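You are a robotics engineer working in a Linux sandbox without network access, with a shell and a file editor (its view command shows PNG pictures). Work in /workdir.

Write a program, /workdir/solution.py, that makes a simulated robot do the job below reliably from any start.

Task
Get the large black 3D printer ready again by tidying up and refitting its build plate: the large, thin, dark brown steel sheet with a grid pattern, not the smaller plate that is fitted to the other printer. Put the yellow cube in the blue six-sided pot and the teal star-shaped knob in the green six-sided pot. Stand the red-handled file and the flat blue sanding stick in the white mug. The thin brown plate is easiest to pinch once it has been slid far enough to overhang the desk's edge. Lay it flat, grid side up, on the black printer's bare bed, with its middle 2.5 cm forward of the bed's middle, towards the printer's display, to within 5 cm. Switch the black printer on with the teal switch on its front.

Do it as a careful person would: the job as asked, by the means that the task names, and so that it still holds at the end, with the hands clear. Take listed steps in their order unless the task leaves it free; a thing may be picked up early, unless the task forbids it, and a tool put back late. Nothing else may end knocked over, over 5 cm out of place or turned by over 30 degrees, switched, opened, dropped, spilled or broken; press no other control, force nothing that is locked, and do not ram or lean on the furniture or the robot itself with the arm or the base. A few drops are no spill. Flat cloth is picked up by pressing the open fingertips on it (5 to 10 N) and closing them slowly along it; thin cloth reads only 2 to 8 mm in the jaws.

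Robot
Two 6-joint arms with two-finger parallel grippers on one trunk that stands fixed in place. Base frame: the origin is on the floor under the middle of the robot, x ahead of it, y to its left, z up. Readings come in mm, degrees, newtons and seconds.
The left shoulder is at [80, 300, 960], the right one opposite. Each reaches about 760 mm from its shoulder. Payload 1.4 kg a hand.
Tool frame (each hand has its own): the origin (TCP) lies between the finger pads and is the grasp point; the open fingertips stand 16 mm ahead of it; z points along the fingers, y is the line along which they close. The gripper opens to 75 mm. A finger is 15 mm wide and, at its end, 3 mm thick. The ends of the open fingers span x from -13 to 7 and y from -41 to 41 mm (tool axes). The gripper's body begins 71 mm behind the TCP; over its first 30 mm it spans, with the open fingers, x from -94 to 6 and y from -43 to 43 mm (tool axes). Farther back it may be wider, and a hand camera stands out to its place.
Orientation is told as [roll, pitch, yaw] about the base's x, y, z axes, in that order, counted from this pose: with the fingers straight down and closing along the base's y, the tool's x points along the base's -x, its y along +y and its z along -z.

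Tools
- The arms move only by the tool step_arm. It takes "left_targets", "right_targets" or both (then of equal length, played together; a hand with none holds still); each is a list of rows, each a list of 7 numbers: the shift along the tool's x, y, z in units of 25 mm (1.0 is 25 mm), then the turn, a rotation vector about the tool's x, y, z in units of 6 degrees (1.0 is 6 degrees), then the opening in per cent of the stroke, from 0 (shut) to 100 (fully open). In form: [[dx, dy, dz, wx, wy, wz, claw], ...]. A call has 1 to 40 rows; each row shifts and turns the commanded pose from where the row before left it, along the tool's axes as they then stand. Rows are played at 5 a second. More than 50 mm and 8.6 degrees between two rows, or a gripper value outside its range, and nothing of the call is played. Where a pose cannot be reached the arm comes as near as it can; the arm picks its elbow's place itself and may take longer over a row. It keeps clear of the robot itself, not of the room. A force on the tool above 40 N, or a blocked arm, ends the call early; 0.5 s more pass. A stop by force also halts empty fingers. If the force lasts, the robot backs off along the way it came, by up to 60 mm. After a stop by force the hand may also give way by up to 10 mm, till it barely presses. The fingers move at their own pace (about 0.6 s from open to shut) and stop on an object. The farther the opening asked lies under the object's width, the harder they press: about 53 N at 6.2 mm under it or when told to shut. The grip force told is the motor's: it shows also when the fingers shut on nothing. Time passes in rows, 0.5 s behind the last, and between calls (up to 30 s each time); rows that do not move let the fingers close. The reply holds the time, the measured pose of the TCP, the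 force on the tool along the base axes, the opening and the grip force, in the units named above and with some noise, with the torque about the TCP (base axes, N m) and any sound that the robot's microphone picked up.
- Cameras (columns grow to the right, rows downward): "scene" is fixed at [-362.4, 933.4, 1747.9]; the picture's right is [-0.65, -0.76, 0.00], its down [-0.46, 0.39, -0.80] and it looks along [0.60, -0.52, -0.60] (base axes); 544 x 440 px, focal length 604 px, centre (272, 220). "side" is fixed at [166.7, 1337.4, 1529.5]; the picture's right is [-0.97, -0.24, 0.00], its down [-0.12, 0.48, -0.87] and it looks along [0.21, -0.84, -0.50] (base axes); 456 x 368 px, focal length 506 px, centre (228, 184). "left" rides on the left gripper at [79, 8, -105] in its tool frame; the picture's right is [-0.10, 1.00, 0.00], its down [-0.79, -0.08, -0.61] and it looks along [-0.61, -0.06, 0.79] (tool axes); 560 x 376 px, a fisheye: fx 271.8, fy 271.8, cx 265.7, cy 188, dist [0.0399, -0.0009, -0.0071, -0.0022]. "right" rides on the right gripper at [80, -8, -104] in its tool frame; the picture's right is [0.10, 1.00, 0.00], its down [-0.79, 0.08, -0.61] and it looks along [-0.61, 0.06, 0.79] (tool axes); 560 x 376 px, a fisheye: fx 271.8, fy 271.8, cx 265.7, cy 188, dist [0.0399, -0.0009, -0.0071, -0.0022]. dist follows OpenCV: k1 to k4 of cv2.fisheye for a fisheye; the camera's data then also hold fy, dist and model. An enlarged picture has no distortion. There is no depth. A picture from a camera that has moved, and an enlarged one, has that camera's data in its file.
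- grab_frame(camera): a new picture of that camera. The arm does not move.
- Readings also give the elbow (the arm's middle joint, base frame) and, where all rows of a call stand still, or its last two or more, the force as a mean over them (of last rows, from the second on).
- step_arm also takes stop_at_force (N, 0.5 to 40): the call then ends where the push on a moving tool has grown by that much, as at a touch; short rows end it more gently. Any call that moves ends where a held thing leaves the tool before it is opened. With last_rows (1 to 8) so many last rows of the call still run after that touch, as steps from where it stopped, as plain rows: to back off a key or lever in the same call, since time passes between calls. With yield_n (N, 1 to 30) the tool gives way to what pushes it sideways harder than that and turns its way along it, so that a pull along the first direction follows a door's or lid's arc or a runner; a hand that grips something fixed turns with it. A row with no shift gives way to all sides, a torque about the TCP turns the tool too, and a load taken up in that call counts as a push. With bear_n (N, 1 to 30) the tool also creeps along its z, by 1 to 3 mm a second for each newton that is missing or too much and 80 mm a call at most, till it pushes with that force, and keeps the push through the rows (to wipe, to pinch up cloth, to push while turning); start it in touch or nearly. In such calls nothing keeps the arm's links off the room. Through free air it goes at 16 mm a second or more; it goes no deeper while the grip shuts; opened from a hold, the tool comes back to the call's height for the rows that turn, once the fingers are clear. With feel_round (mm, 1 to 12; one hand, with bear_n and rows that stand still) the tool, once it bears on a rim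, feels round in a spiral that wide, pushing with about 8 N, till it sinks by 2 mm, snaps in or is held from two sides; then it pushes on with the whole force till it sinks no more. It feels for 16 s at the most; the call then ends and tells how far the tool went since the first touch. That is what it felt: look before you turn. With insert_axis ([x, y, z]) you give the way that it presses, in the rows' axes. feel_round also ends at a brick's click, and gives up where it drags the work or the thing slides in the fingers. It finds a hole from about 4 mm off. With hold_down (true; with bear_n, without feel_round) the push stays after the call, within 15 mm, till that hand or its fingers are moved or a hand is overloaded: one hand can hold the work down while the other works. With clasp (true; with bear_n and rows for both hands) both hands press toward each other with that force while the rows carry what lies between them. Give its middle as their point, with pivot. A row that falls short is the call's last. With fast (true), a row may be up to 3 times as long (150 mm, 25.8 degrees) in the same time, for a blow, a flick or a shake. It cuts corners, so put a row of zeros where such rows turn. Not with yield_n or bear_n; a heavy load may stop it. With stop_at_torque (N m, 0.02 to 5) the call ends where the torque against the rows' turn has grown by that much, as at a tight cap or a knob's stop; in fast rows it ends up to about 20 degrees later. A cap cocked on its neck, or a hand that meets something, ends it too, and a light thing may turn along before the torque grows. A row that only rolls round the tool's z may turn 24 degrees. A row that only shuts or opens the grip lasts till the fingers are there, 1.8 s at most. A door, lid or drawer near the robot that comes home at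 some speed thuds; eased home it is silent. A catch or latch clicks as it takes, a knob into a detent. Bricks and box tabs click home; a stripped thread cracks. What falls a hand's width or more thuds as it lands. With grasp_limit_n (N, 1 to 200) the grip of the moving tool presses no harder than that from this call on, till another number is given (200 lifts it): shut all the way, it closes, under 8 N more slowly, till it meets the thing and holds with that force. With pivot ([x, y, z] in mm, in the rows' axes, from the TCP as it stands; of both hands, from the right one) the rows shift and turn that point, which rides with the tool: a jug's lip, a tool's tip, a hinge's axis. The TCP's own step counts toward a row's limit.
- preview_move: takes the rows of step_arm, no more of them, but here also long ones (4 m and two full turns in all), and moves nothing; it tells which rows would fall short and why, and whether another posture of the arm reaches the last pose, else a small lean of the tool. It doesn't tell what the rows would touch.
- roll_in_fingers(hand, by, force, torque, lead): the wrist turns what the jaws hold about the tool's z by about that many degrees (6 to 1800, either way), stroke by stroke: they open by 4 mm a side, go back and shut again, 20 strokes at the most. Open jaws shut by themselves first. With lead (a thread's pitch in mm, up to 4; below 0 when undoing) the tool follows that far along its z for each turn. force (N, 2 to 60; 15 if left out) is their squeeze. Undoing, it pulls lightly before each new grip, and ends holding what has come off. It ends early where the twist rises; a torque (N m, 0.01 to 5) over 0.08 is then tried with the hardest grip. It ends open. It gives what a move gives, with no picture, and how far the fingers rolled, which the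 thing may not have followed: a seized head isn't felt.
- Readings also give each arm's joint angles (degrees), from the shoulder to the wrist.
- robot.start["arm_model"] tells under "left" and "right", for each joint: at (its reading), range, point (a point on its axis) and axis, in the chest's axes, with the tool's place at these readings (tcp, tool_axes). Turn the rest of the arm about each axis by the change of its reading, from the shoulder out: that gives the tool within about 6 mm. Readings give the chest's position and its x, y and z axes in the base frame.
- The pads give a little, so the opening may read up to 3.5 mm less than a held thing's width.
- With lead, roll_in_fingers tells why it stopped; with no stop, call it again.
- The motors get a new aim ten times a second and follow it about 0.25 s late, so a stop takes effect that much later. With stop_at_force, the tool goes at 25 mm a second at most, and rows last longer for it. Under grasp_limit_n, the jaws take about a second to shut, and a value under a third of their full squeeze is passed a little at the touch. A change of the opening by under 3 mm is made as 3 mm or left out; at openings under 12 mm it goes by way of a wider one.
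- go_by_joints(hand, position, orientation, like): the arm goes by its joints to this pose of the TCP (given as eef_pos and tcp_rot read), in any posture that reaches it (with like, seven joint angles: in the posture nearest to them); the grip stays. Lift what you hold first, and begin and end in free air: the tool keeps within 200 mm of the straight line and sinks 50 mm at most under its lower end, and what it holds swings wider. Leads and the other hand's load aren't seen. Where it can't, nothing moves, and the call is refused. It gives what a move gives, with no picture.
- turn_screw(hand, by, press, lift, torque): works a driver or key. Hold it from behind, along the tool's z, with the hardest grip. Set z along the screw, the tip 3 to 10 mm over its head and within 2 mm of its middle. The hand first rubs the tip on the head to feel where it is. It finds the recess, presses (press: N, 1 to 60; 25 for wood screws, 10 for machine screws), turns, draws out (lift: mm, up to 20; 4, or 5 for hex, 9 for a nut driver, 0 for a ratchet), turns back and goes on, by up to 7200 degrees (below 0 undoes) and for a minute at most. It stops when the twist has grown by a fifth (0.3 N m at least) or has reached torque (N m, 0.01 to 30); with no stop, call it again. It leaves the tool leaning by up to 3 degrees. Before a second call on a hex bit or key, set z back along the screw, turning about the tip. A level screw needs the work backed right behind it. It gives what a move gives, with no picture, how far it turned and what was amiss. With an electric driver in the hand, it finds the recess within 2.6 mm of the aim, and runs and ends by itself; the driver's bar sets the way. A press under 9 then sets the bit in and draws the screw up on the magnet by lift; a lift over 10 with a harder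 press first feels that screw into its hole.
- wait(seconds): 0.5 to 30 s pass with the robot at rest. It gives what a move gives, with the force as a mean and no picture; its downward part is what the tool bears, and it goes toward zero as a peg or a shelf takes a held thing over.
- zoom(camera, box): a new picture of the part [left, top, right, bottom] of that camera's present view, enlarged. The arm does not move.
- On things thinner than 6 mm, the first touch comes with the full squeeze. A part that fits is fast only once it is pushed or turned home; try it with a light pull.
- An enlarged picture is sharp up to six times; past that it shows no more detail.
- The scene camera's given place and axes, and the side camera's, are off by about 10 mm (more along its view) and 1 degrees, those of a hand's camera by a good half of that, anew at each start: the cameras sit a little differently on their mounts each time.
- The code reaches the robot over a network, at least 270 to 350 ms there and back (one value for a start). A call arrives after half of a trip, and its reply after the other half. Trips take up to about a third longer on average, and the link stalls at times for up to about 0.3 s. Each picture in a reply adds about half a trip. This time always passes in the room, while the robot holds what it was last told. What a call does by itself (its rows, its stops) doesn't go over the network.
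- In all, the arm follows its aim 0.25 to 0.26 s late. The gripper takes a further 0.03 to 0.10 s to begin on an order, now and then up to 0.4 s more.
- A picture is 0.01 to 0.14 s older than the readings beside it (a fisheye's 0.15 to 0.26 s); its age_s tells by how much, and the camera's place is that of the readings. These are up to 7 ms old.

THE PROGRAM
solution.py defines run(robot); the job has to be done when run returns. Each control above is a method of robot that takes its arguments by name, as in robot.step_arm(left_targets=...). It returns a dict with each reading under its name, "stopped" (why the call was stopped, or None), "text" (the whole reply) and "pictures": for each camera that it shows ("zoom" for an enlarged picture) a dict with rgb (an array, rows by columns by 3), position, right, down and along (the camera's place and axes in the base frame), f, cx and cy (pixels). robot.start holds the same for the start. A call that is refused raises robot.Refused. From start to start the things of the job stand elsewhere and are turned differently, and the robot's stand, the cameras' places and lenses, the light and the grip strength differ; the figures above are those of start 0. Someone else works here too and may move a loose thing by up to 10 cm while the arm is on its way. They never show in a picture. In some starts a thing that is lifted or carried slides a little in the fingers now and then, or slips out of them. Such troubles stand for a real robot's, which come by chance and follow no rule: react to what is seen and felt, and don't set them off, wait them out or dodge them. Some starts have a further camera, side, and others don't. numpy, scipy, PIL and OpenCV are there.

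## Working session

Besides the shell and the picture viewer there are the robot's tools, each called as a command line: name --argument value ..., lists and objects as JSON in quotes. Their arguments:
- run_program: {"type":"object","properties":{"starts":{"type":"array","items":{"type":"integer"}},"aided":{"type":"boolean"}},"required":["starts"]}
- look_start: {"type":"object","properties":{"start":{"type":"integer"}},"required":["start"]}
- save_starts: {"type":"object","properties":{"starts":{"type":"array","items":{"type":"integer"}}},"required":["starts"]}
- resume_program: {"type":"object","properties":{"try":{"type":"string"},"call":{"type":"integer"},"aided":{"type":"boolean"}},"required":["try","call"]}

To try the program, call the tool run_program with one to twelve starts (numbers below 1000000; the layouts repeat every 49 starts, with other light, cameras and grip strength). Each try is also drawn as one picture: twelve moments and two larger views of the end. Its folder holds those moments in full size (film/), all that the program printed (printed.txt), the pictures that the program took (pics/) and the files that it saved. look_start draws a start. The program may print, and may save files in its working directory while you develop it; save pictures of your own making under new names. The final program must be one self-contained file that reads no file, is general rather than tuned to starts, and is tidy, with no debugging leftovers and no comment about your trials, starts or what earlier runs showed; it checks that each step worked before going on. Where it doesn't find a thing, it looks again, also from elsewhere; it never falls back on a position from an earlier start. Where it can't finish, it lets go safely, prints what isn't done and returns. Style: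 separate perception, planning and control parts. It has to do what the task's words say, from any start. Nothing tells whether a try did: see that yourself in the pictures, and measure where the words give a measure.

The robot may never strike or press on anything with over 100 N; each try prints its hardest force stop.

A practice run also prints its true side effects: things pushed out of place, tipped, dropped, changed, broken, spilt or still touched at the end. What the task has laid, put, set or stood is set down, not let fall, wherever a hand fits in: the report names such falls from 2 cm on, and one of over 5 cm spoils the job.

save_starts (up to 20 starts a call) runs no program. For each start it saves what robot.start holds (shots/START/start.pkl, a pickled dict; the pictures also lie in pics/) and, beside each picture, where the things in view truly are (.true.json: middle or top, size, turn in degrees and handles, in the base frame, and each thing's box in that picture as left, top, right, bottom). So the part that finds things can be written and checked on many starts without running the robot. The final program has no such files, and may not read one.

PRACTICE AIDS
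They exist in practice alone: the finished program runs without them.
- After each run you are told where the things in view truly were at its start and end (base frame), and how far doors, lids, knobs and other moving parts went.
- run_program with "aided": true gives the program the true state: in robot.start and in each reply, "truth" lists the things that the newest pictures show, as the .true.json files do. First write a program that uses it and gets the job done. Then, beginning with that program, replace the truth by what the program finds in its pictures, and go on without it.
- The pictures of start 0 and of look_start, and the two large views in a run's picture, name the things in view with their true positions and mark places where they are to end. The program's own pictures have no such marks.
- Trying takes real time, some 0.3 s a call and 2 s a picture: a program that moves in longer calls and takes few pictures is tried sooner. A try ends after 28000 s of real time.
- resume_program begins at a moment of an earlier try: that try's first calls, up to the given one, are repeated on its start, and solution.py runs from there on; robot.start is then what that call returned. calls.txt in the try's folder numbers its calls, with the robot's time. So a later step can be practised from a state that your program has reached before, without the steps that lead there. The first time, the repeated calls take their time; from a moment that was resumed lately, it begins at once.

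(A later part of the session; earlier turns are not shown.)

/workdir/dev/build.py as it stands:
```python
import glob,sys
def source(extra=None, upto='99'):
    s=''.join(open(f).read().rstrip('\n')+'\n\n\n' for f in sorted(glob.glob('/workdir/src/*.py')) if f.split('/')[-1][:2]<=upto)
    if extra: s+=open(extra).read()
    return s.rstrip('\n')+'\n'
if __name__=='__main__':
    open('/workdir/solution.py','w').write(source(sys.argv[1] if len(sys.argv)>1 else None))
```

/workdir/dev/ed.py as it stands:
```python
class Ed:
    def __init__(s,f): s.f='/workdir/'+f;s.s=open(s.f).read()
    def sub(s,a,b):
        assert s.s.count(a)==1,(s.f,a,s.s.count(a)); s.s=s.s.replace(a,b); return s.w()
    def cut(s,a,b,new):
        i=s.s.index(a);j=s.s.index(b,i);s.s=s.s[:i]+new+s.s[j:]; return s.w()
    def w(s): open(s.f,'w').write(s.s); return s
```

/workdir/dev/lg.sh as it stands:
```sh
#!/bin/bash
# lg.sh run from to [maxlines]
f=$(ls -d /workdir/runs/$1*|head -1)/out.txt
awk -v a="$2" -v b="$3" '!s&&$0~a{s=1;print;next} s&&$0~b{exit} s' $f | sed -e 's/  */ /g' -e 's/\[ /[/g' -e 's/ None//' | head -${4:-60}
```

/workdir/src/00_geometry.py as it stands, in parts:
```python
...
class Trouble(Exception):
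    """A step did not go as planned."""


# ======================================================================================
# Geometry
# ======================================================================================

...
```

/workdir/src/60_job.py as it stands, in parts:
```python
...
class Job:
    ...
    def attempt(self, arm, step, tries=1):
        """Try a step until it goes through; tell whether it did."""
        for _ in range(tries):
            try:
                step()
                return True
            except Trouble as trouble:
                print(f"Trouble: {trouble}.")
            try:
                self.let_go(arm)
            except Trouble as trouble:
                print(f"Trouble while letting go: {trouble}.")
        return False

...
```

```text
truly, at the start (base frame, mm): test cube middle [455.0, 181.0, 754.0], turned -90.0 degrees; printed plant pot middle [432.0, 307.0, 768.0], turned 80.0 degrees; printed star knob middle [455.0, 111.0, 753.0], turned -90.0 degrees; printed plant pot middle [465.0, 433.0, 768.0], turned -80.0 degrees; hand file middle [335.0, 126.0, 747.0], turned -90.0 degrees; mug middle [638.0, 427.0, 787.0], turned 22.0 degrees; sanding stick middle [390.0, 131.0, 745.0], turned -90.0 degrees; build plate middle [388.0, 101.0, 746.0], turned -90.0 degrees; portal printer bed compartment top [628.0, -490.0, 885.0], turned -90.0 degrees; portal printer power switch middle [355.0, -358.0, 794.0], slid to 0.0 (shut 0.0, open 14.0); portal printer print button middle [361.0, -545.0, 796.0], slid to -0.0 (shut 0.0, open 3.0); left desk unit top drawer middle [478.0, 400.0, 627.0], slid to 0.0 (shut 0.0, open 400.0); portal printer heat button middle [361.0, -585.0, 796.0], slid to -0.0 (shut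 0.0, open 3.0); portal printer bed middle [640.0, -490.0, 875.0], slid to -70.0 (shut -70.0, open 90.0); portal printer level button middle [361.0, -625.0, 796.0], slid to -0.0 (shut 0.0, open 3.0); middle desk unit top drawer middle [478.0, 32.0, 627.0], slid to 0.0 (shut 0.0, open 400.0)
truly, at the end (base frame, mm): test cube middle [428.0, 309.0, 756.0], turned -89.0 degrees; printed plant pot middle [432.0, 307.0, 768.0], turned 80.0 degrees; printed star knob middle [465.0, 433.0, 756.0], turned -46.0 degrees; printed plant pot middle [465.0, 433.0, 768.0], turned -80.0 degrees; hand file middle [613.0, 409.0, 814.0], turned 57.0 degrees; mug middle [638.0, 427.0, 787.0], turned 22.0 degrees; sanding stick middle [609.0, 431.0, 817.0], turned -20.0 degrees; build plate middle [603.0, -489.0, 891.0], turned -90.0 degrees; portal printer bed compartment top [628.0, -490.0, 885.0], turned -90.0 degrees; portal printer power switch middle [355.0, -372.0, 794.0], slid to 14.0 (shut 0.0, open 14.0); portal printer print button middle [361.0, -545.0, 796.0], slid to -0.0 (shut 0.0, open 3.0); portal printer heat button middle [361.0, -585.0, 796.0], slid to -0.0 (shut 0.0, open 3.0); portal printer level button middle [361.0, -625.0, 796.0], slid to -0.0 (shut 0.0, open 3.0); portal printer print head middle [549.0, -620.0, 1198.0], slid to 130.0 (shut -135.0, open 135.0); portal printer gantry middle [568.0, -507.0, 1195.0], slid to 250.0 (shut 0.0, open 250.0); filament spool middle [425.0, -868.0, 858.0], turned -172.0 degrees
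truly, parts that move: portal printer power switch slides from 0 (shut) to 14 (open) mm: 0 at the start, 0 to 14 on the way, 14 at the end; portal printer print button slides from 0 (shut) to 3 (open) mm: -0 at the start, -0 to -0 on the way, -0 at the end; left desk unit top drawer slides from 0 (shut) to 400 (open) mm: 0 at the start, 0 to 0 on the way, 0 at the end; portal printer heat button slides from 0 (shut) to 3 (open) mm: -0 at the start, -0 to -0 on the way, -0 at the end; portal printer bed slides from -70 (shut) to 90 (open) mm: -70 at the start, -70 to -70 on the way, -70 at the end; portal printer level button slides from 0 (shut) to 3 (open) mm: -0 at the start, -0 to -0 on the way, -0 at the end; middle desk unit top drawer slides from 0 (shut) to 400 (open) mm: 0 at the start, 0 to 0 on the way, 0 at the end; portal printer gantry slides from 0 (shut) to 250 (open) mm: 250 at the start, 250 to 250 on the way, 250 at the end
All done.
time 277.9

start 314: the program ran to its end; ended at 297 s after 151 calls; force stops 0; side effects: none; picture: runs/031_start314/film.png
truly, at the start (base frame, mm): test cube middle [605.0, 307.0, 754.0], turned -90.0 degrees; printed plant pot middle [456.0, 469.0, 768.0], turned -78.0 degrees; printed star knob middle [605.0, 237.0, 753.0], turned -90.0 degrees; printed plant pot middle [637.0, 532.0, 768.0], turned 34.0 degrees; hand file middle [485.0, 252.0, 747.0], turned -90.0 degrees; mug middle [766.0, 333.0, 787.0], turned 23.0 degrees; sanding stick middle [540.0, 257.0, 745.0], turned -90.0 degrees; build plate middle [538.0, 227.0, 746.0], turned -90.0 degrees; portal printer bed compartment top [778.0, -240.0, 885.0], turned -90.0 degrees; portal printer power switch middle [505.0,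 -108.0, 794.0], slid to 0.0 (shut 0.0, open 14.0); portal printer print button middle [511.0, -295.0, 796.0], slid to -0.0 (shut 0.0, open 3.0); portal printer heat button middle [511.0, -335.0, 796.0], slid to -0.0 (shut 0.0, open 3.0); portal printer level button middle [511.0, -375.0, 796.0], slid to -0.0 (shut 0.0, open 3.0); filament spool middle [575.0, -618.0, 858.0], turned -172.0 degrees; spool stand front roller middle [521.0, -626.0, 762.0], turned to 0.4 degrees (shut 0.0, open 360.0); spool stand middle [575.0, -618.0, 760.0], turned -82.0 degrees
truly, at the end (base frame, mm): test cube middle [455.0, 466.0, 756.0], turned -61.0 degrees; printed plant pot middle [456.0, 469.0, 768.0], turned -77.0 degrees; printed star knob middle [638.0, 531.0, 756.0], turned -44.0 degrees; printed plant pot middle [637.0, 532.0, 768.0], turned 34.0 degrees; hand file middle [739.0, 319.0, 814.0], turned 33.0 degrees; mug middle [766.0, 333.0, 787.0], turned 23.0 degrees; sanding stick middle [743.0, 342.0, 817.0], turned -141.0 degrees; build plate middle [745.0, -241.0, 891.0], turned -90.0 degrees; portal printer bed compartment top [778.0, -240.0, 885.0], turned -90.0 degrees; portal printer power switch middle [505.0, -122.0, 794.0], slid to 14.0 (shut 0.0, open 14.0); filament spool middle [575.0, -618.0, 858.0], turned -172.0 degrees; spool stand front roller middle [521.0, -626.0, 762.0], turned to 0.4 degrees (shut 0.0, open 360.0); portal printer level button middle [511.0, -375.0, 796.0], slid to -0.0 (shut 0.0, open 3.0); portal printer heat button middle [511.0, -335.0, 796.0], slid to -0.0 (shut 0.0, open 3.0); portal printer print button middle [511.0, -295.0, 796.0], slid to -0.0 (shut 0.0, open 3.0); spool stand middle [575.0, -618.0, 760.0], turned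 -82.0 degrees
truly, parts that move: portal printer power switch slides from 0 (shut) to 14 (open) mm: 0 at the start, 0 to 14 on the way, 14 at the end; portal printer print button slides from 0 (shut) to 3 (open) mm: -0 at the start, -0 to -0 on the way, -0 at the end; portal printer heat button slides from 0 (shut) to 3 (open) mm: -0 at the start, -0 to -0 on the way, -0 at the end; portal printer level button slides from 0 (shut) to 3 (open) mm: -0 at the start, -0 to -0 on the way, -0 at the end; spool stand front roller turns from 0 (shut) to 360 (open) degrees: 0.4 at the start, 0.4 to 0.4 on the way, 0.4 at the end; portal printer print head slides from -135 (shut) to 135 (open) mm: 130 at the start, 130 to 130 on the way, 130 at the end; portal printer gantry slides from 0 (shut) to 250 (open) mm: 250 at the start, 250 to 250 on the way, 250 at the end; middle desk unit top drawer slides from 0 (shut) to 400 (open) mm: 0 at the start, 0 to 0 on the way, 0 at the end
All done.
time 296.4

start 315: the program ran to its end; ended at 282 s after 140 calls; force stops 0; side effects: none; picture: runs/031_start315/film.png
truly, at the start (base frame, mm): test cube middle [597.0, 210.0, 754.0], turned -90.0 degrees; printed plant pot middle [411.0, 373.0, 768.0], turned -166.0 degrees; printed star knob middle [597.0, 140.0, 753.0], turned -90.0 degrees; printed plant pot middle [534.0, 451.0, 768.0], turned -149.0 degrees; hand file middle [477.0, 155.0, 747.0], turned -90.0 degrees; mug middle [747.0, 317.0, 787.0], turned 71.0 degrees; sanding stick middle [532.0, 160.0, 745.0], turned -90.0 degrees; build plate middle [530.0, 130.0, 746.0], turned -90.0 degrees; portal printer bed compartment top [728.0, -290.0, 885.0], turned -90.0 degrees; portal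 printer power switch middle [455.0, -158.0, 794.0], slid to 0.0 (shut 0.0, open 14.0); portal printer print button middle [461.0, -345.0, 796.0], slid to -0.0 (shut 0.0, open 3.0); portal printer heat button middle [461.0, -385.0, 796.0], slid to -0.0 (shut 0.0, open 3.0); portal printer level button middle [461.0, -425.0, 796.0], slid to -0.0 (shut 0.0, open 3.0); middle desk unit top drawer middle [578.0, 232.0, 627.0], slid to 0.0 (shut 0.0, open 400.0); portal printer bed middle [740.0, -290.0, 875.0], slid to -70.0 (shut -70.0, open 90.0); filament spool middle [525.0, -668.0, 858.0], turned -172.0 degrees
truly, at the end (base frame, mm): test cube middle [411.0, 372.0, 756.0], turned -69.0 degrees; printed plant pot middle [411.0, 373.0, 768.0], turned -167.0 degrees; printed star knob middle [534.0, 451.0, 756.0], turned -52.0 degrees; printed plant pot middle [534.0, 451.0, 768.0], turned -149.0 degrees; hand file middle [729.0, 294.0, 814.0], turned 34.0 degrees; mug middle [747.0, 317.0, 787.0], turned 71.0 degrees; sanding stick middle [738.0, 313.0, 817.0], turned 147.0 degrees; build plate middle [690.0, -295.0, 893.0], turned -90.0 degrees; portal printer bed compartment top [728.0, -290.0, 885.0], turned -90.0 degrees; portal printer power switch middle [455.0, -172.0, 794.0], slid to 14.0 (shut 0.0, open 14.0); portal printer level button middle [461.0, -425.0, 796.0], slid to -0.0 (shut 0.0, open 3.0); portal printer heat button middle [461.0, -385.0, 796.0], slid to -0.0 (shut 0.0, open 3.0); filament spool middle [525.0, -668.0, 858.0], turned -172.0 degrees; spool stand front roller middle [471.0, -676.0, 762.0], turned to 0.4 degrees (shut 0.0, open 360.0); portal printer print button middle [461.0, -345.0, 796.0], slid to -0.0 (shut 0.0, open 3.0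); spool stand middle [525.0, -668.0, 760.0], turned -82.0 degrees
truly, parts that move: portal printer power switch slides from 0 (shut) to 14 (open) mm: 0 at the start, 0 to 14 on the way, 14 at the end; portal printer print button slides from 0 (shut) to 3 (open) mm: -0 at the start, -0 to -0 on the way, -0 at the end; portal printer heat button slides from 0 (shut) to 3 (open) mm: -0 at the start, -0 to -0 on the way, -0 at the end; portal printer level button slides from 0 (shut) to 3 (open) mm: -0 at the start, -0 to -0 on the way, -0 at the end; middle desk unit top drawer slides from 0 (shut) to 400 (open) mm: 0 at the start, 0 to 0 on the way, 0 at the end; portal printer bed slides from -70 (shut) to 90 (open) mm: -70 at the start, -70 to -70 on the way, -70 at the end; portal printer gantry slides from 0 (shut) to 250 (open) mm: 250 at the start, 250 to 250 on the way, 250 at the end; portal printer print head slides from -135 (shut) to 135 (open) mm: 130 at the start, 130 to 130 on the way, 130 at the end
All done.
time 281.1

start 316: the program ran to its end; ended at 277 s after 142 calls; force stops 0; side effects: none; picture: runs/031_start316/film.png
truly, at the start (base frame, mm): test cube middle [505.0, 368.0, 754.0], turned -90.0 degrees; printed plant pot middle [359.0, 572.0, 768.0], turned 111.0 degrees; printed star knob middle [505.0, 298.0, 753.0], turned -90.0 degrees; printed plant pot middle [479.0, 587.0, 768.0], turned -133.0 degrees; hand file middle [385.0, 313.0, 747.0], turned -90.0 degrees; mug middle [695.0, 438.0, 787.0], turned -153.0 degrees; sanding stick middle [440.0, 318.0, 745.0], turned -90.0 degrees; build plate middle [438.0, 288.0, 746.0], turned -90.0 degrees; portal printer bed compartment top [678.0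, -290.0, 885.0], turned -90.0 degrees; portal printer power switch middle [405.0, -158.0, 794.0], slid to 0.0 (shut 0.0, open 14.0); portal printer print button middle [411.0, -345.0, 796.0], slid to -0.0 (shut 0.0, open 3.0); portal printer heat button middle [411.0, -385.0, 796.0], slid to -0.0 (shut 0.0, open 3.0); portal printer level button middle [411.0, -425.0, 796.0], slid to -0.0 (shut 0.0, open 3.0); portal printer bed middle [690.0, -290.0, 875.0], slid to -70.0 (shut -70.0, open 90.0); middle desk unit top drawer middle [528.0, 232.0, 627.0], slid to 0.0 (shut 0.0, open 400.0); filament spool middle [475.0, -668.0, 858.0], turned -172.0 degrees
truly, at the end (base frame, mm): test cube middle [358.0, 572.0, 756.0], turned -54.0 degrees; printed plant pot middle [359.0, 572.0, 768.0], turned 111.0 degrees; printed star knob middle [479.0, 587.0, 756.0], turned -56.0 degrees; printed plant pot middle [479.0, 587.0, 768.0], turned -133.0 degrees; hand file middle [699.0, 439.0, 814.0], turned 44.0 degrees; mug middle [695.0, 438.0, 787.0], turned -153.0 degrees; sanding stick middle [697.0, 459.0, 817.0], turned 41.0 degrees; build plate middle [650.0, -290.0, 891.0], turned -90.0 degrees; portal printer bed compartment top [678.0, -290.0, 885.0], turned -90.0 degrees; portal printer power switch middle [405.0, -172.0, 794.0], slid to 14.0 (shut 0.0, open 14.0); portal printer level button middle [411.0, -425.0, 796.0], slid to -0.0 (shut 0.0, open 3.0); filament spool middle [475.0, -668.0, 858.0], turned -172.0 degrees; portal printer heat button middle [411.0, -385.0, 796.0], slid to -0.0 (shut 0.0, open 3.0); spool stand front roller middle [421.0, -676.0, 762.0], turned to 0.4 degrees (shut 0.0, open 360.0); portal printer print button middle [411.0, -345.0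, 796.0], slid to -0.0 (shut 0.0, open 3.0); spool stand middle [475.0, -668.0, 760.0], turned -82.0 degrees
truly, parts that move: portal printer power switch slides from 0 (shut) to 14 (open) mm: 0 at the start, 0 to 14 on the way, 14 at the end; portal printer print button slides from 0 (shut) to 3 (open) mm: -0 at the start, -0 to -0 on the way, -0 at the end; portal printer heat button slides from 0 (shut) to 3 (open) mm: -0 at the start, -0 to -0 on the way, -0 at the end; portal printer level button slides from 0 (shut) to 3 (open) mm: -0 at the start, -0 to -0 on the way, -0 at the end; portal printer bed slides from -70 (shut) to 90 (open) mm: -70 at the start, -70 to -70 on the way, -70 at the end; middle desk unit top drawer slides from 0 (shut) to 400 (open) mm: 0 at the start, 0 to 0 on the way, 0 at the end; portal printer gantry slides from 0 (shut) to 250 (open) mm: 250 at the start, 250 to 250 on the way, 250 at the end; portal printer print head slides from -135 (shut) to 135 (open) mm: 130 at the start, 130 to 130 on the way, 130 at the end
All done.
time 276.5

start 317: the program ran to its end; ended at 285 s after 147 calls; force stops 0; side effects: none; picture: runs/031_start317/film.png
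truly, at the start (base frame, mm): test cube middle [555.0, 316.0, 754.0], turned -90.0 degrees; printed plant pot middle [410.0, 490.0, 768.0], turned 9.0 degrees; printed star knob middle [555.0, 246.0, 753.0], turned -90.0 degrees; printed plant pot middle [519.0, 443.0, 768.0], turned 94.0 degrees; hand file middle [435.0, 261.0, 747.0], turned -90.0 degrees; mug middle [677.0, 482.0, 787.0], turned 150.0 degrees; sanding stick middle [490.0, 266.0, 745.0], turned -90.0 degrees; build plate middle [488.0, 236.0, 746.0], turned -90.0 degrees; portal printer bed compartment top [728.0, -340.0, 885.0], turned -90.0 degrees; portal printer power switch middle [455.0, -208.0, 794.0], slid to 0.0 (shut 0.0, open 14.0); portal printer print button middle [461.0, -395.0, 796.0], slid to -0.0 (shut 0.0, open 3.0); portal printer heat button middle [461.0, -435.0, 796.0], slid to -0.0 (shut 0.0, open 3.0); portal printer level button middle [461.0, -475.0, 796.0], slid to -0.0 (shut 0.0, open 3.0); desk light power switch middle [371.0, 843.0, 694.0], slid to 14.0 (shut 0.0, open 14.0); portal printer bed middle [740.0, -340.0, 875.0], slid to -70.0 (shut -70.0, open 90.0); portal printer gantry middle [668.0, -357.0, 1195.0], slid to 250.0 (shut 0.0, open 250.0)
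truly, at the end (base frame, mm): test cube middle [410.0, 487.0, 756.0], turned -66.0 degrees; printed plant pot middle [410.0, 489.0, 768.0], turned 10.0 degrees; printed star knob middle [518.0, 443.0, 756.0], turned -68.0 degrees; printed plant pot middle [519.0, 443.0, 768.0], turned 94.0 degrees; hand file middle [684.0, 462.0, 814.0], turned 62.0 degrees; mug middle [677.0, 482.0, 787.0], turned 150.0 degrees; sanding stick middle [681.0, 484.0, 817.0], turned 177.0 degrees; build plate middle [694.0, -339.0, 891.0], turned -90.0 degrees; portal printer bed compartment top [728.0, -340.0, 885.0], turned -90.0 degrees; portal printer power switch middle [455.0, -222.0, 794.0], slid to 14.0 (shut 0.0, open 14.0); portal printer level button middle [461.0, -475.0, 796.0], slid to -0.0 (shut 0.0, open 3.0); portal printer heat button middle [461.0, -435.0, 796.0], slid to -0.0 (shut 0.0, open 3.0); portal printer print button middle [461.0, -395.0, 796.0], slid to -0.0 (shut 0.0, open 3.0); filament spool middle [525.0, -718.0, 858.0], turned -172.0 degrees; spool stand middle [525.0, -718.0, 760.0], turned -82.0 degrees
truly, parts that move: portal printer power switch slides from 0 (shut) to 14 (open) mm: 0 at the start, 0 to 14 on the way, 14 at the end; portal printer print button slides from 0 (shut) to 3 (open) mm: -0 at the start, -0 to -0 on the way, -0 at the end; portal printer heat button slides from 0 (shut) to 3 (open) mm: -0 at the start, -0 to -0 on the way, -0 at the end; portal printer level button slides from 0 (shut) to 3 (open) mm: -0 at the start, -0 to -0 on the way, -0 at the end; desk light power switch slides from 0 (shut) to 14 (open) mm: 14 at the start, 14 to 14 on the way, 14 at the end; portal printer bed slides from -70 (shut) to 90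 (open) mm: -70 at the start, -70 to -70 on the way, -70 at the end; portal printer gantry slides from 0 (shut) to 250 (open) mm: 250 at the start, 250 to 250 on the way, 250 at the end; portal printer print head slides from -135 (shut) to 135 (open) mm: 130 at the start, 130 to 130 on the way, 130 at the end
All done.
time 284.5

start 318: the program ran to its end; ended at 286 s after 146 calls; force stops 0; side effects: none; picture: runs/031_start318/film.png
truly, at the start (base frame, mm): test cube middle [505.0, 327.0, 754.0], turned -90.0 degrees; printed plant pot middle [354.0, 554.0, 768.0], turned -29.0 degrees; printed star knob middle [505.0, 257.0, 753.0], turned -90.0 degrees; printed plant pot middle [499.0, 553.0, 768.0], turned -22.0 degrees; hand file middle [385.0, 272.0, 747.0], turned -90.0 degrees; mug middle [634.0, 508.0, 787.0], turned -74.0 degrees; sanding stick middle [440.0, 277.0, 745.0], turned -90.0 degrees; build plate middle [438.0, 247.0, 746.0], turned -90.0 degrees; portal printer bed compartment top [678.0, -290.0, 885.0], turned -90.0 degrees; portal printer power switch middle [405.0, -158.0, 794.0], slid to 0.0 (shut 0.0, open 14.0); portal printer print button middle [411.0, -345.0, 796.0], slid to -0.0 (shut 0.0, open 3.0); portal printer heat button middle [411.0, -385.0, 796.0], slid to -0.0 (shut 0.0, open 3.0); portal printer level button middle [411.0, -425.0, 796.0], slid to -0.0 (shut 0.0, open 3.0); portal printer bed middle [690.0, -290.0, 875.0], slid to -70.0 (shut -70.0, open 90.0); desk light power switch middle [321.0, 893.0, 694.0], slid to 14.0 (shut 0.0, open 14.0); filament spool middle [475.0, -668.0, 858.0], turned -172.0 degrees
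truly, at the end (base frame, mm): test cube middle [352.0, 551.0, 756.0], turned -55.0 degrees; printed plant pot middle [354.0, 554.0, 768.0], turned -29.0 degrees; printed star knob middle [499.0, 552.0, 756.0], turned -58.0 degrees; printed plant pot middle [499.0, 553.0, 768.0], turned -22.0 degrees; hand file middle [619.0, 516.0, 814.0], turned 46.0 degrees; mug middle [634.0, 508.0, 787.0], turned -74.0 degrees; sanding stick middle [618.0, 540.0, 817.0], turned -73.0 degrees; build plate middle [653.0, -289.0, 891.0], turned -90.0 degrees; portal printer bed compartment top [678.0, -290.0, 885.0], turned -90.0 degrees; portal printer level button middle [411.0, -425.0, 796.0], slid to -0.0 (shut 0.0, open 3.0); filament spool middle [475.0, -668.0, 858.0], turned -172.0 degrees; portal printer heat button middle [411.0, -385.0, 796.0], slid to -0.0 (shut 0.0, open 3.0); spool stand front roller middle [421.0, -676.0, 762.0], turned to 0.4 degrees (shut 0.0, open 360.0); portal printer print button middle [411.0, -345.0, 796.0], slid to -0.0 (shut 0.0, open 3.0); spool stand middle [475.0, -668.0, 760.0], turned -82.0 degrees; portal printer print head middle [599.0, -420.0, 1198.0], slid to 130.0 (shut -135.0, open 135.0)
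truly, parts that move: portal printer power switch slides from 0 (shut) to 14 (open) mm: 0 at the start, 0 to 14 on the way, 14 at the end; portal printer print button slides from 0 (shut) to 3 (open) mm: -0 at the start, -0 to -0 on the way, -0 at the end; portal printer heat button slides from 0 (shut) to 3 (open) mm: -0 at the start, -0 to -0 on the way, -0 at the end; portal printer level button slides from 0 (shut) to 3 (open) mm: -0 at the start, -0 to -0 on the way, -0 at the end; portal printer bed slides from -70 (shut) to 90 (open) mm: -70 at the start, -70 to -70 on the way, -70 at the end; desk light power switch slides from 0 (shut) to 14 (open) mm: 14 at the start, 14 to 14 on the way, 14 at the end; portal printer gantry slides from 0 (shut) to 250 (open) mm: 250 at the start, 250 to 250 on the way, 250 at the end; portal printer print head slides from -135 (shut) to 135 (open) mm: 130 at the start, 130 to 130 on the way, 130 at the end
All done.
time 285.4

start 319: the program ran to its end; ended at 291 s after 154 calls; force stops 0; side effects: none; picture: runs/031_start319/film.png
truly, at the start (base frame, mm): test cube middle [505.0, 194.0, 754.0], turned -90.0 degrees; printed plant pot middle [372.0, 399.0, 768.0], turned 18.0 degrees; printed star knob middle [505.0, 124.0, 753.0], turned -90.0 degrees; printed plant pot middle [477.0, 367.0, 768.0], turned 150.0 degrees; hand file middle [385.0, 139.0, 747.0], turned -90.0 degrees; mug middle [697.0, 447.0, 787.0], turned 113.0 degrees; sanding stick middle [440.0, 144.0, 745.0], turned -90.0 degrees; build plate middle [438.0, 114.0, 746.0], turned -90.0 degrees; portal printer bed compartment top [678.0, -440.0, 885.0], turned -90.0 degrees; portal printer power switch middle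 [405.0, -308.0, 794.0], slid to 0.0 (shut 0.0, open 14.0); portal printer print button middle [411.0, -495.0, 796.0], slid to -0.0 (shut 0.0, open 3.0); portal printer heat button middle [411.0, -535.0, 796.0], slid to -0.0 (shut 0.0, open 3.0); portal printer level button middle [411.0, -575.0, 796.0], slid to -0.0 (shut 0.0, open 3.0); left desk unit top drawer middle [528.0, 450.0, 627.0], slid to 0.0 (shut 0.0, open 400.0); portal printer bed middle [690.0, -440.0, 875.0], slid to -70.0 (shut -70.0, open 90.0); middle desk unit top drawer middle [528.0, 82.0, 627.0], slid to 0.0 (shut 0.0, open 400.0)
truly, at the end (base frame, mm): test cube middle [374.0, 397.0, 756.0], turned -74.0 degrees; printed plant pot middle [373.0, 398.0, 768.0], turned 16.0 degrees; printed star knob middle [476.0, 367.0, 756.0], turned -60.0 degrees; printed plant pot middle [477.0, 367.0, 768.0], turned 150.0 degrees; hand file middle [694.0, 422.0, 814.0], turned 42.0 degrees; mug middle [697.0, 447.0, 787.0], turned 113.0 degrees; sanding stick middle [699.0, 449.0, 817.0], turned 141.0 degrees; build plate middle [651.0, -441.0, 891.0], turned -90.0 degrees; portal printer bed compartment top [678.0, -440.0, 885.0], turned -90.0 degrees; portal printer power switch middle [405.0, -322.0, 794.0], slid to 14.0 (shut 0.0, open 14.0); portal printer heat button middle [411.0, -535.0, 796.0], slid to -0.0 (shut 0.0, open 3.0); portal printer level button middle [411.0, -575.0, 796.0], slid to -0.0 (shut 0.0, open 3.0); portal printer print button middle [411.0, -495.0, 796.0], slid to -0.0 (shut 0.0, open 3.0); filament spool middle [475.0, -818.0, 858.0], turned -172.0 degrees; spool stand front roller middle [421.0, -826.0, 762.0], turned to 0.4 degrees (shut 0.0, open 360.0); portal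 printer print head middle [599.0, -570.0, 1198.0], slid to 130.0 (shut -135.0, open 135.0)
truly, parts that move: portal printer power switch slides from 0 (shut) to 14 (open) mm: 0 at the start, 0 to 14 on the way, 14 at the end; portal printer print button slides from 0 (shut) to 3 (open) mm: -0 at the start, -0 to -0 on the way, -0 at the end; portal printer heat button slides from 0 (shut) to 3 (open) mm: -0 at the start, -0 to -0 on the way, -0 at the end; portal printer level button slides from 0 (shut) to 3 (open) mm: -0 at the start, -0 to -0 on the way, -0 at the end; left desk unit top drawer slides from 0 (shut) to 400 (open) mm: 0 at the start, 0 to 0 on the way, 0 at the end; portal printer bed slides from -70 (shut) to 90 (open) mm: -70 at the start, -70 to -70 on the way, -70 at the end; middle desk unit top drawer slides from 0 (shut) to 400 (open) mm: 0 at the start, 0 to 0 on the way, 0 at the end; portal printer gantry slides from 0 (shut) to 250 (open) mm: 250 at the start, 250 to 250 on the way, 250 at the end
All done.
time 290.1

start 320: the program ran to its end; ended at 296 s after 157 calls; force stops 0; side effects: none; picture: runs/031_start320/film.png
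truly, at the start (base frame, mm): test cube middle [555.0, 129.0, 754.0], turned -90.0 degrees; printed plant pot middle [404.0, 294.0, 768.0], turned 178.0 degrees; printed star knob middle [555.0, 59.0, 753.0], turned -90.0 degrees; printed plant pot middle [513.0, 362.0, 768.0], turned 150.0 degrees; hand file middle [435.0, 74.0, 747.0], turned -90.0 degrees; mug middle [763.0, 323.0, 787.0], turned -159.0 degrees; sanding stick middle [490.0, 79.0, 745.0], turned -90.0 degrees; build plate middle [488.0, 49.0, 746.0], turned -90.0 degrees; portal printer bed compartment top [728.0, -490.0, 885.0], turned -90.0 degrees; portal printer power switch middle [455.0, -358.0, 794.0], slid to 0.0 (shut 0.0, open 14.0); portal printer print button middle [461.0, -545.0, 796.0], slid to -0.0 (shut 0.0, open 3.0); portal printer heat button middle [461.0, -585.0, 796.0], slid to -0.0 (shut 0.0, open 3.0); left desk unit top drawer middle [578.0, 400.0, 627.0], slid to 0.0 (shut 0.0, open 400.0); portal printer level button middle [461.0, -625.0, 796.0], slid to -0.0 (shut 0.0, open 3.0); portal printer bed middle [740.0, -490.0, 875.0], slid to -70.0 (shut -70.0, open 90.0); left desk unit fourth drawer middle [578.0, 400.0, 525.0], slid to 0.0 (shut 0.0, open 400.0)
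truly, at the end (base frame, mm): test cube middle [400.0, 293.0, 756.0], turned -92.0 degrees; printed plant pot middle [404.0, 294.0, 768.0], turned 178.0 degrees; printed star knob middle [512.0, 362.0, 756.0], turned -53.0 degrees; printed plant pot middle [513.0, 362.0, 768.0], turned 150.0 degrees; hand file middle [768.0, 323.0, 814.0], turned 30.0 degrees; mug middle [763.0, 323.0, 787.0], turned -159.0 degrees; sanding stick middle [762.0, 345.0, 816.0], turned -8.0 degrees; build plate middle [695.0, -491.0, 891.0], turned -90.0 degrees; portal printer bed compartment top [728.0, -490.0, 885.0], turned -90.0 degrees; portal printer power switch middle [455.0, -372.0, 794.0], slid to 14.0 (shut 0.0, open 14.0); portal printer print button middle [461.0, -545.0, 796.0], slid to -0.0 (shut 0.0, open 3.0); portal printer heat button middle [461.0, -585.0, 796.0], slid to -0.0 (shut 0.0, open 3.0); portal printer level button middle [461.0, -625.0, 796.0], slid to -0.0 (shut 0.0, open 3.0); filament spool middle [525.0, -868.0, 858.0], turned -172.0 degrees
truly, parts that move: portal printer power switch slides from 0 (shut) to 14 (open) mm: 0 at the start, 0 to 14 on the way, 14 at the end; portal printer print button slides from 0 (shut) to 3 (open) mm: -0 at the start, -0 to -0 on the way, -0 at the end; portal printer heat button slides from 0 (shut) to 3 (open) mm: -0 at the start, -0 to -0 on the way, -0 at the end; left desk unit top drawer slides from 0 (shut) to 400 (open) mm: 0 at the start, 0 to 0 on the way, 0 at the end; portal printer level button slides from 0 (shut) to 3 (open) mm: -0 at the start, -0 to -0 on the way, -0 at the end; portal printer bed slides from -70 (shut) to 90 (open) mm: -70 at the start, -70 to -70 on the way, -70 at the end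; left desk unit fourth drawer slides from 0 (shut) to 400 (open) mm: 0 at the start, 0 to 0 on the way, 0 at the end; middle desk unit top drawer slides from 0 (shut) to 400 (open) mm: 0 at the start, 0 to 0 on the way, 0 at the end
All done.
time 295.4

start 321: the program ran to its end; ended at 281 s after 149 calls; force stops 0; side effects: none; picture: runs/031_start321/film.png
truly, at the start (base frame, mm): test cube middle [555.0, 283.0, 754.0], turned -90.0 degrees; printed plant pot middle [461.0, 517.0, 768.0], turned 7.0 degrees; printed star knob middle [555.0, 213.0, 753.0], turned -90.0 degrees; printed plant pot middle [587.0, 531.0, 768.0], turned 174.0 degrees; hand file middle [435.0, 228.0, 747.0], turned -90.0 degrees; mug middle [720.0, 387.0, 787.0], turned -2.0 degrees; sanding stick middle [490.0, 233.0, 745.0], turned -90.0 degrees; build plate middle [488.0, 203.0, 746.0], turned -90.0 degrees; portal printer bed compartment top [728.0, -340.0, 885.0], turned -90.0 degrees; portal printer power switch middle [455.0, -208.0, 794.0], slid to 0.0 (shut 0.0, open 14.0); portal printer print button middle [461.0, -395.0, 796.0], slid to -0.0 (shut 0.0, open 3.0); portal printer heat button middle [461.0, -435.0, 796.0], slid to -0.0 (shut 0.0, open 3.0); portal printer level button middle [461.0, -475.0, 796.0], slid to -0.0 (shut 0.0, open 3.0); middle desk unit top drawer middle [578.0, 182.0, 627.0], slid to 0.0 (shut 0.0, open 400.0); portal printer bed middle [740.0, -340.0, 875.0], slid to -70.0 (shut -70.0, open 90.0); left desk unit top drawer middle [578.0, 550.0, 627.0], slid to 0.0 (shut 0.0, open 400.0)
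truly, at the end (base frame, mm): test cube middle [460.0, 514.0, 756.0], turned -62.0 degrees; printed plant pot middle [461.0, 517.0, 768.0], turned 7.0 degrees; printed star knob middle [587.0, 531.0, 756.0], turned -56.0 degrees; printed plant pot middle [587.0, 531.0, 768.0], turned 174.0 degrees; hand file middle [691.0, 381.0, 814.0], turned 38.0 degrees; mug middle [720.0, 387.0, 787.0], turned -2.0 degrees; sanding stick middle [691.0, 407.0, 817.0], turned 5.0 degrees; build plate middle [690.0, -341.0, 891.0], turned -90.0 degrees; portal printer bed compartment top [728.0, -340.0, 885.0], turned -90.0 degrees; portal printer power switch middle [455.0, -222.0, 794.0], slid to 14.0 (shut 0.0, open 14.0); portal printer level button middle [461.0, -475.0, 796.0], slid to -0.0 (shut 0.0, open 3.0); portal printer heat button middle [461.0, -435.0, 796.0], slid to -0.0 (shut 0.0, open 3.0); portal printer print button middle [461.0, -395.0, 796.0], slid to -0.0 (shut 0.0, open 3.0); filament spool middle [525.0, -718.0, 858.0], turned -172.0 degrees; spool stand front roller middle [471.0, -726.0, 762.0], turned to 0.4 degrees (shut 0.0, open 360.0); spool stand middle [525.0, -718.0, 760.0], turned -82.0 degrees
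truly, parts that move: portal printer power switch slides from 0 (shut) to 14 (open) mm: 0 at the start, 0 to 14 on the way, 14 at the end; portal printer print button slides from 0 (shut) to 3 (open) mm: -0 at the start, -0 to -0 on the way, -0 at the end; portal printer heat button slides from 0 (shut) to 3 (open) mm: -0 at the start, -0 to -0 on the way, -0 at the end; portal printer level button slides from 0 (shut) to 3 (open) mm: -0 at the start, -0 to -0 on the way, -0 at the end; middle desk unit top drawer slides from 0 (shut) to 400 (open) mm: 0 at the start, 0 to 0 on the way, 0 at the end; portal printer bed slides from -70 (shut) to 90 (open) mm: -70 at the start, -70 to -70 on the way, -70 at the end; left desk unit top drawer slides from 0 (shut) to 400 (open) mm: 0 at the start, 0 to 0 on the way, 0 at the end; portal printer gantry slides from 0 (shut) to 250 (open) mm: 250 at the start, 250 to 250 on the way, 250 at the end
All done.
time 280.3
```

```bash
cd /workdir && python3 dev/sm.py 031; dev/lg.sh 031_start309 "carry_plate" "seat_plate" 70
```

```text
031_start300 301.6
    113.2 slip stand_in_mug file d[-6.  3.  0.] tilt+0
031_start309 310.3
    62.0 pick yellow cube: test cube [505, 316, 754] -91 0 [741, 766]
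    78.8 pick teal knob: printed star knob [531, 298, 753] -102 0 [741, 765]
    152.3 pick sanding stick: sanding stick [442, 269, 746] -91 2 [741, 750]
    241.0 STOP stopped in row 6 (right hand): the held thing left the tool; the commanded pose is now the measured one
    241.0 ! the right arm did not get there: stopped in row 6 (right hand): the held thing left the tool; the commanded 
031_start312 285.2
    59.6 pick yellow cube: test cube [506, 275, 754] -90 0 [741, 766]
    85.2 pick teal knob: printed star knob [505, 205, 753] -90 1 [741, 766]
    152.1 pick sanding stick: sanding stick [438, 229, 745] -90 0 [741, 748]
    159.4 slip stand_in_mug sanding stick d[-2. -8. -2.] tilt+0
031_start313 277.9
    145.0 pick sanding stick: sanding stick [388, 132, 745] -91 0 [741, 748]
031_start314 296.4
    101.7 inside False
    150.5 pick sanding stick: sanding stick [540, 255, 745] -90 1 [741, 749]
    157.5 slip stand_in_mug sanding stick d[-5. 10. -2.] tilt+0
031_start315 281.1
    62.0 pick yellow cube: test cube [597, 208, 754] -90 0 [741, 766]
031_start316 276.5
    78.6 pick teal knob: printed star knob [506, 296, 753] -91 0 [741, 766]
    141.7 pick sanding stick: sanding stick [442, 314, 745] -90 0 [741, 749]
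    148.0 slip stand_in_mug sanding stick d[-0.  8. -2.] tilt+1
031_start317 284.5
    107.8 pick file: hand file [436, 259, 747] -90 0 [741, 753]
031_start318 285.4
    85.0 pick teal knob: printed star knob [505, 255, 753] -92 0 [741, 765]
    113.2 slip stand_in_mug file d[ 3.  2. -4.] tilt+5
    149.0 pick sanding stick: sanding stick [438, 279, 745] -91 1 [741, 748]
    156.1 slip stand_in_mug sanding stick d[ 0. -6. -2.] tilt+1
031_start319 290.1
    57.5 pick yellow cube: test cube [505, 191, 754] -91 0 [741, 766]
031_start320 295.4
    58.2 pick yellow cube: test cube [557, 125, 754] -91 0 [741, 766]
    82.2 pick teal knob: printed star knob [553, 56, 753] -90 1 [741, 766]
    147.4 pick sanding stick: sanding stick [492, 77, 745] -90 0 [741, 748]
    154.0 slip stand_in_mug sanding stick d[-3.  6. -1.] tilt-1
031_start321 280.3
 200.5 #107 carry_plate
 205.6 #108 tr l [249 540 1003] F [-2 -2 -4] w 49.7 q [53 8 89 70 0 1]
 205.6 #108 find_plate right
 210.3 #109 tr r [342 4 965] F [-6 -7 -3] w 0.0 q [47 25 77 61 1 5]
 210.3 #110 look 28 plate True [419.5 70.8 0.4]
 210.3 #110 calibrate right
 212.7 #111 tr r [365 57 931] F [-5 -6 -3] w 75.0 q [50 40 62 62 1 4]
 212.7 #112 look 29 plate True [419.3 71.1 0.4]
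 215.7 #113 tr r [402 75 908] F [-2 -1 0] w 75.0 q [48 55 39 72 9 -28]
 215.7 #114 look 30 plate True [420.9 71.8 0.4]
 215.7 #114 fingers True [3.2 4.1 3.3 0.2 -0.3 0.3]
 219.3 #115 tr r [357 58 906] F [4 5 1] w 75.0 q [51 41 64 61 -7 38]
 219.3 #116 look 31 plate True [421.9 73.6 0.6]
 222.8 #117 tr r [341 -226 913] F [3 1 0] w 0.0 q [14 -7 127 35 1 4]
 222.8 #118 look 32 plate True [422. 73. 0.7]
 222.8 #118 find black printer 1.00 [403.9 -159. 739.1] -0
 222.8 #118 pinch_tab right 
 226.8 #119 tr r [284 70 808] F [-5 -10 0] w 49.8 q [62 51 70 59 2 -24]
 226.8 #120 look 33 plate True [421.9 72.9 0.6]
 229.7 #121 st r [283 71 758] F [0 -2 4] w 49.7 err [-1.1 0. 3.9] 0.4
 231.5 #122 grip (0,) r [287 73 758] F [-2 -4 4] w 24.6
 233.5 #123 TRUTH build plate [404.0, 74.0, 751.0] -89.0 2 [740.0, 762.0]
 233.5 #123 st r [283 70 770] F [-1 1 -5] w 24.6 err [-1.9 -1.2 -9.2] 1.2
 235.5 #124 TRUTH build plate [400.0, 69.0, 758.0] -89.0 3 [741.0, 776.0]
 237.6 #126 TRUTH build plate [406.0, 79.0, 776.0] -89.0 2 [764.0, 789.0]
 238.6 #127 TRUTH build plate [407.0, 74.0, 778.0] -89.0 1 [769.0, 787.0]
 238.6 #127 settle 3 [-6.8 -5.7 -11.2] [-1.1 -0.5 2.7]
 238.6 #127 st r [283 71 794] F [-3 -7 -2] w 24.6 err [-1.1 -0.5 2.7] 0.3
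 241.0 #128 TRUTH build plate [397.0, 74.0, 746.0] -89.0 0 [740.0, 752.0]
 241.0 #128 STOP stopped in row 6 (right hand): the held thing left the tool; the commanded pose is now the measured one
 241.0 #128 ! the right arm did not get there: stopped in row 6 (right hand): the held thing left the tool; the commanded pose is now the measured one
 241.0 #128 let_go right
 242.3 #129 grip (15.0,) r [288 71 902] F [-1 0 0] w 15.0
 242.3 #129 carry_plate
 242.3 #129 find_plate right
 245.1 #130 tr r [374 -70 998] F [3 2 2] w 15.0 q [36 21 74 68 1 5]
 245.1 #131 look 34 plate False [421.9 72.9 0.6]
 248.2 #132 tr r [345 -223 913] F [2 3 2] w 0.0 q [14 -6 126 35 1 5]
 248.2 #133 look 35 plate True [408.3 71.7 0.5]
 248.2 #133 find black printer 1.00 [403.6 -160.2 738.6] -0
 248.2 #133 pinch_tab right 
 252.2 #134 tr r [269 71 810] F [-4 -10 -1] w 49.8 q [64 50 72 58 1 -22]
 252.2 #135 look 36 plate True [407.7 72. 0.6]
 255.1 #136 st r [270 73 758] F [0 0 4] w 49.8 err [0.2 2. 4. ] 0.3
 256.4 #137 grip (0,) r [273 74 758] F [1 2 3] w 24.6
 258.4 #138 TRUTH build plate [388.0, 72.0, 752.0] -89.0 2 [740.0, 764.0]
 258.4 #138 st r [267 69 771] F [-1 1 -4] w 24.6 err [-3.8 -1. -8.2] 1.4
 260.5 #139 TRUTH build plate [385.0, 69.0, 761.0] -89.0 3 [745.0, 777.0]
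 262.8 #141 TRUTH build plate [392.0, 76.0, 774.0] -89.0 1 [764.0, 785.0]
 263.8 #142 TRUTH build plate [392.0, 73.0, 775.0] -89.0 1 [766.0, 784.0]
 263.8 #142 settle 3 [-5.6 -4.3 -8.8] [-0. -0.8 0.4]
 263.8 #142 st r [271 70 791] F [3 7 -4] w 24.6 err [-0.1 -0.9 0.4] 0.3
 268.4 #143 TRUTH build plate [461.0, -111.0, 938.0] -90.0 5 [919.0, 957.0]
 268.4 #143 st r [335 -115 940] F [4 4 -4] w 24.6 err [-5.2 -3.7 0.7] 1.0
 271.5 #144 TRUTH build plate [456.0, -295.0, 938.0] -90.0 4 [920.0, 956.0]
 271.5 #144 st r [329 -296 940] F [1 1 -2] w 24.6 err [-10.5 -3.9 0.6] 1.7
 274.8 #145 TRUTH build plate [638.0, -292.0, 899.0] -90.0 2 [887.0, 910.0]
 274.8 #145 st r [511 -294 916] F [-8 0 -5] w 24.6 err [-12.2 -1.7 -1.7] 2.3
 276.8 #147 TRUTH build plate [653.0, -291.0, 903.0] -90.0 1 [894.0, 911.0]
 276.8 #147 settle 2 [-12.4 -1.7 -1.6] [2.5 -0.7 -1.2]
 278.8 #148 TRUTH build plate [653.0, -294.0, 896.0] -90.0 3 [883.0, 909.0]
 278.8 #148 st r [526 -295 906] F [1 0 0] w 24.6 err [2.3 -1.8 11.5] 1.5
 281.0 #150 TRUTH build plate [654.0, -294.0, 893.0] -90.0 1 [885.0, 900.0]
 281.0 #150 grip (60.0,) r [525 -294 907] F [6 0 -1] w 59.6
 283.1 #151 st r [497 -292 939] F [4 0 -1] w 59.6 err [-2.2 0.6 -1.1] 0.7
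```

```bash
cd /workdir && dev/lg.sh 031_start314 "put_in_pot teal" "pick file" 30; dev/lg.sh 031_start318 "pick file" "pick sand" 30
```

```text
 87.6 #42 put_in_pot teal knob
 91.1 #43 tr l [634 523 849] F [-14 -4 0] w 14.6 | d [-2.8 0.9 0.2] foot 815.0 q [19 57 54 27 15 -16]
 91.1 #44 look 13 plate False [550.9 224.5 -0.5]
 91.1 #44 find green pot 0.64 [641.4 531.4 739.9] 5
 93.0 #45 tr l [629 523 843] F [3 1 -1] w 14.6 | d [-2.6 0.2 -1.1] foot 807.0 q [19 57 55 27 15 -16]
 93.0 #46 look 14 plate False [550.9 224.5 -0.5]
 93.0 #46 find green pot 0.90 [642.2 534.3 739.9] 3
 96.2 #47 st l [631 526 797] F [2 0 0] w 14.6 | d [-1.7 -0.1 0. ] foot 763.0 err [-1.6 -0.5 -1.5] 0.3
 97.6 #48 TRUTH printed star knob [638.0, 531.0, 756.0] -44.0 0 [744.0, 768.0]
 97.6 #48 grip (20.0,) l [631 526 797] F [-4 -2 2] w 20.5
 99.7 #49 st l [632 525 846] F [0 0 -2] w 20.5 err [-0.4 -1.7 -2.4] 0.4
 101.7 #50 tr l [583 501 874] F [12 3 0] w 0.0 q [21 43 72 26 1 1]
 101.7 #51 look 15 plate True [550.7 224.6 -0.4]
 101.7 #51 find green pot 0.70 [640.1 529. 739.9] 5
 101.7 #51 inside False
 98.9 #49 pick file
 102.9 #50 tr l [384 336 817] F [6 3 -2] w 35.9 q [22 31 110 45 -16 -67]
 102.9 #51 look 15 plate True [451.2 246.2 -0. ]
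 102.9 #51 find file 1.00 [386.2 316.5 741. ] -90
 105.9 #52 settle 0 [-0.4 0.4 1.1] [-0.4 0.4 1.1]
 105.9 #52 st l [386 318 760] F [0 2 4] w 35.9 err [-0.6 0.4 1.1] 0.2
 107.3 #53 grip (0,) l [387 317 760] F [1 1 3] w 12.9
 109.6 #54 st l [387 337 816] F [1 0 -3] w 12.9 | d [-0.6 -1.3 -0.7] foot 796.0 el 0/0 tilt 0/0 err [0.6 0.9 -0.2] 0.1
 109.6 #54 stand_in_mug file
 109.6 #54 locate white mug
 113.2 #55 tr l [504 617 920] F [5 5 2] w 12.9 | d [2.7 0.4 -5.1] foot 810.0 el 43/48 tilt 43/48 q [37 53 41 59 -6 14]
 113.2 #56 look 16 plate False [451.2 246.2 -0. ]
 113.2 #56 find white mug 0.83 [629.1 526.1 740.1] 12
 117.5 #57 tr l [572 458 981] F [0 1 2] w 12.9 | d [4.9 2.9 -1. ] foot 855.0 el 77/81 tilt 89/94 q [13 17 113 -24 12 9]
 122.1 #60 settle 2 [-2.4 -1. -8.9] [0.8 1.1 0.8]
 122.1 #60 st l [634 483 976] F [2 0 -2] w 12.9 | d [5.1 -0. -1.7] foot 850.0 el 77/81 tilt 90/95 err [0.8 1.1 0.6] 0.2
 124.0 #61 st l [630 486 947] F [0 0 2] w 12.9 | d [5.4 0.3 -0.8] foot 821.0 el 77/81 tilt 89/94 err [-1.4 -1.5 -2.9] 0.6
 125.6 #62 st l [628 493 920] F [-2 -1 3] w 12.9 | d [5.6 0.2 -1.2] foot 795.0 el 77/78 tilt 89/94 err [-0.9 -0.6 -2.7] 1.0
 127.2 #63 st l [626 499 893] F [2 -1 1] w 12.9 | d [5.2 0.1 -0.4] foot 768.0 el 77/78 tilt 89/94 err [-0.3 0.1 -2.7] 0.8
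 128.9 #64 st l [624 504 871] F [-2 -1 3] w 12.9 | d [5.1 -0.7 -0.3] foot 746.0 el 77/81 tilt 90/95 err [0.7 0.1 1.7] 0.3
 128.9 #65 look 17 plate False [451.2 246.2 -0. ]
 128.9 #65 hidden True
 130.6 #66 TRUTH hand file [641.0, 511.0, 824.0] 94.0 92 [746.0, 902.0]
 130.6 #66 grip (44.0,) l [624 504 871] F [0 0 3] w 44.1
 133.2 #67 TRUTH hand file [619.0, 516.0, 814.0] 46.0 124 [744.0, 884.0]
 133.2 #67 st l [573 480 916] F [4 1 -2] w 44.1 err [0.6 0.3 -0.9] 0.4
 136.2 #68 tr l [535 477 950] F [-12 -4 -4] w 0.0 q [21 39 61 53 0 -1]
 136.2 #69 look 18 plate False [451.2 246.2 -0. ]
 136.2 #69 find white mug 0.79 [628.6 526.2 740.1] 9
 136.2 #69 lean 228 0.99
```

```bash
cd /workdir && python3 - <<'E'
import sys; sys.path.insert(0,'dev')
from ed import Ed
e=Ed('src/60_job.py')
e.sub('''            except Trouble as trouble:
                print(f"Trouble: {trouble}.")''','''            except SETBACKS as trouble:
                print(f"Trouble: {trouble}.")''')
e.sub('''            except Trouble as trouble:
                print(f"Trouble while letting go: {trouble}.")''','''            except SETBACKS as trouble:
                print(f"Trouble while letting go: {trouble}.")''')
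Ed('src/00_geometry.py').sub('''    """A step did not go as planned."""

''','''    """A step did not go as planned."""


SETBACKS = (Trouble, np.linalg.LinAlgError, cv2.error)   # A fit that breaks down counts as a failed step, too.

''')
E
sed -n 1,25p src/00_geometry.py; awk 'length>120' src/*.py; python3 dev/build.py && python3 -m py_compile solution.py && grep -n "truth\|pickle\|open(" solution.py; python3 - <<'E'
import ast,re
s=open('/workdir/solution.py').read();t=ast.parse(s)
names=set()
for n in ast.walk(t):
    if isinstance(n,(ast.FunctionDef,ast.ClassDef)): names.add(n.name)
for n in t.body:
    if isinstance(n,ast.Assign):
        for x in ast.walk(n.targets[0]):
            if isinstance(x,ast.Name): names.add(x.id)
print([n for n in names if len(re.findall(r'\b'+n+r'\b',s))<2])
E
```

```text
"""Tidy a 3D printer's build plate, lay it on the printer's bed and switch the printer on.

Units are millimetres and degrees; poses are 4 x 4 matrices in the robot's base frame.
Parts: geometry and known shapes, perception, planning, control, and the job itself.
"""
import itertools
import math
from dataclasses import dataclass, replace

import cv2
import numpy as np
from scipy.ndimage import binary_fill_holes, map_coordinates


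class Trouble(Exception):
    """A step did not go as planned."""


SETBACKS = (Trouble, np.linalg.LinAlgError, cv2.error)   # A fit that breaks down counts as a failed step, too.


# ======================================================================================
# Geometry
# ======================================================================================

['__hash__', '__eq__', '__missing__']
```

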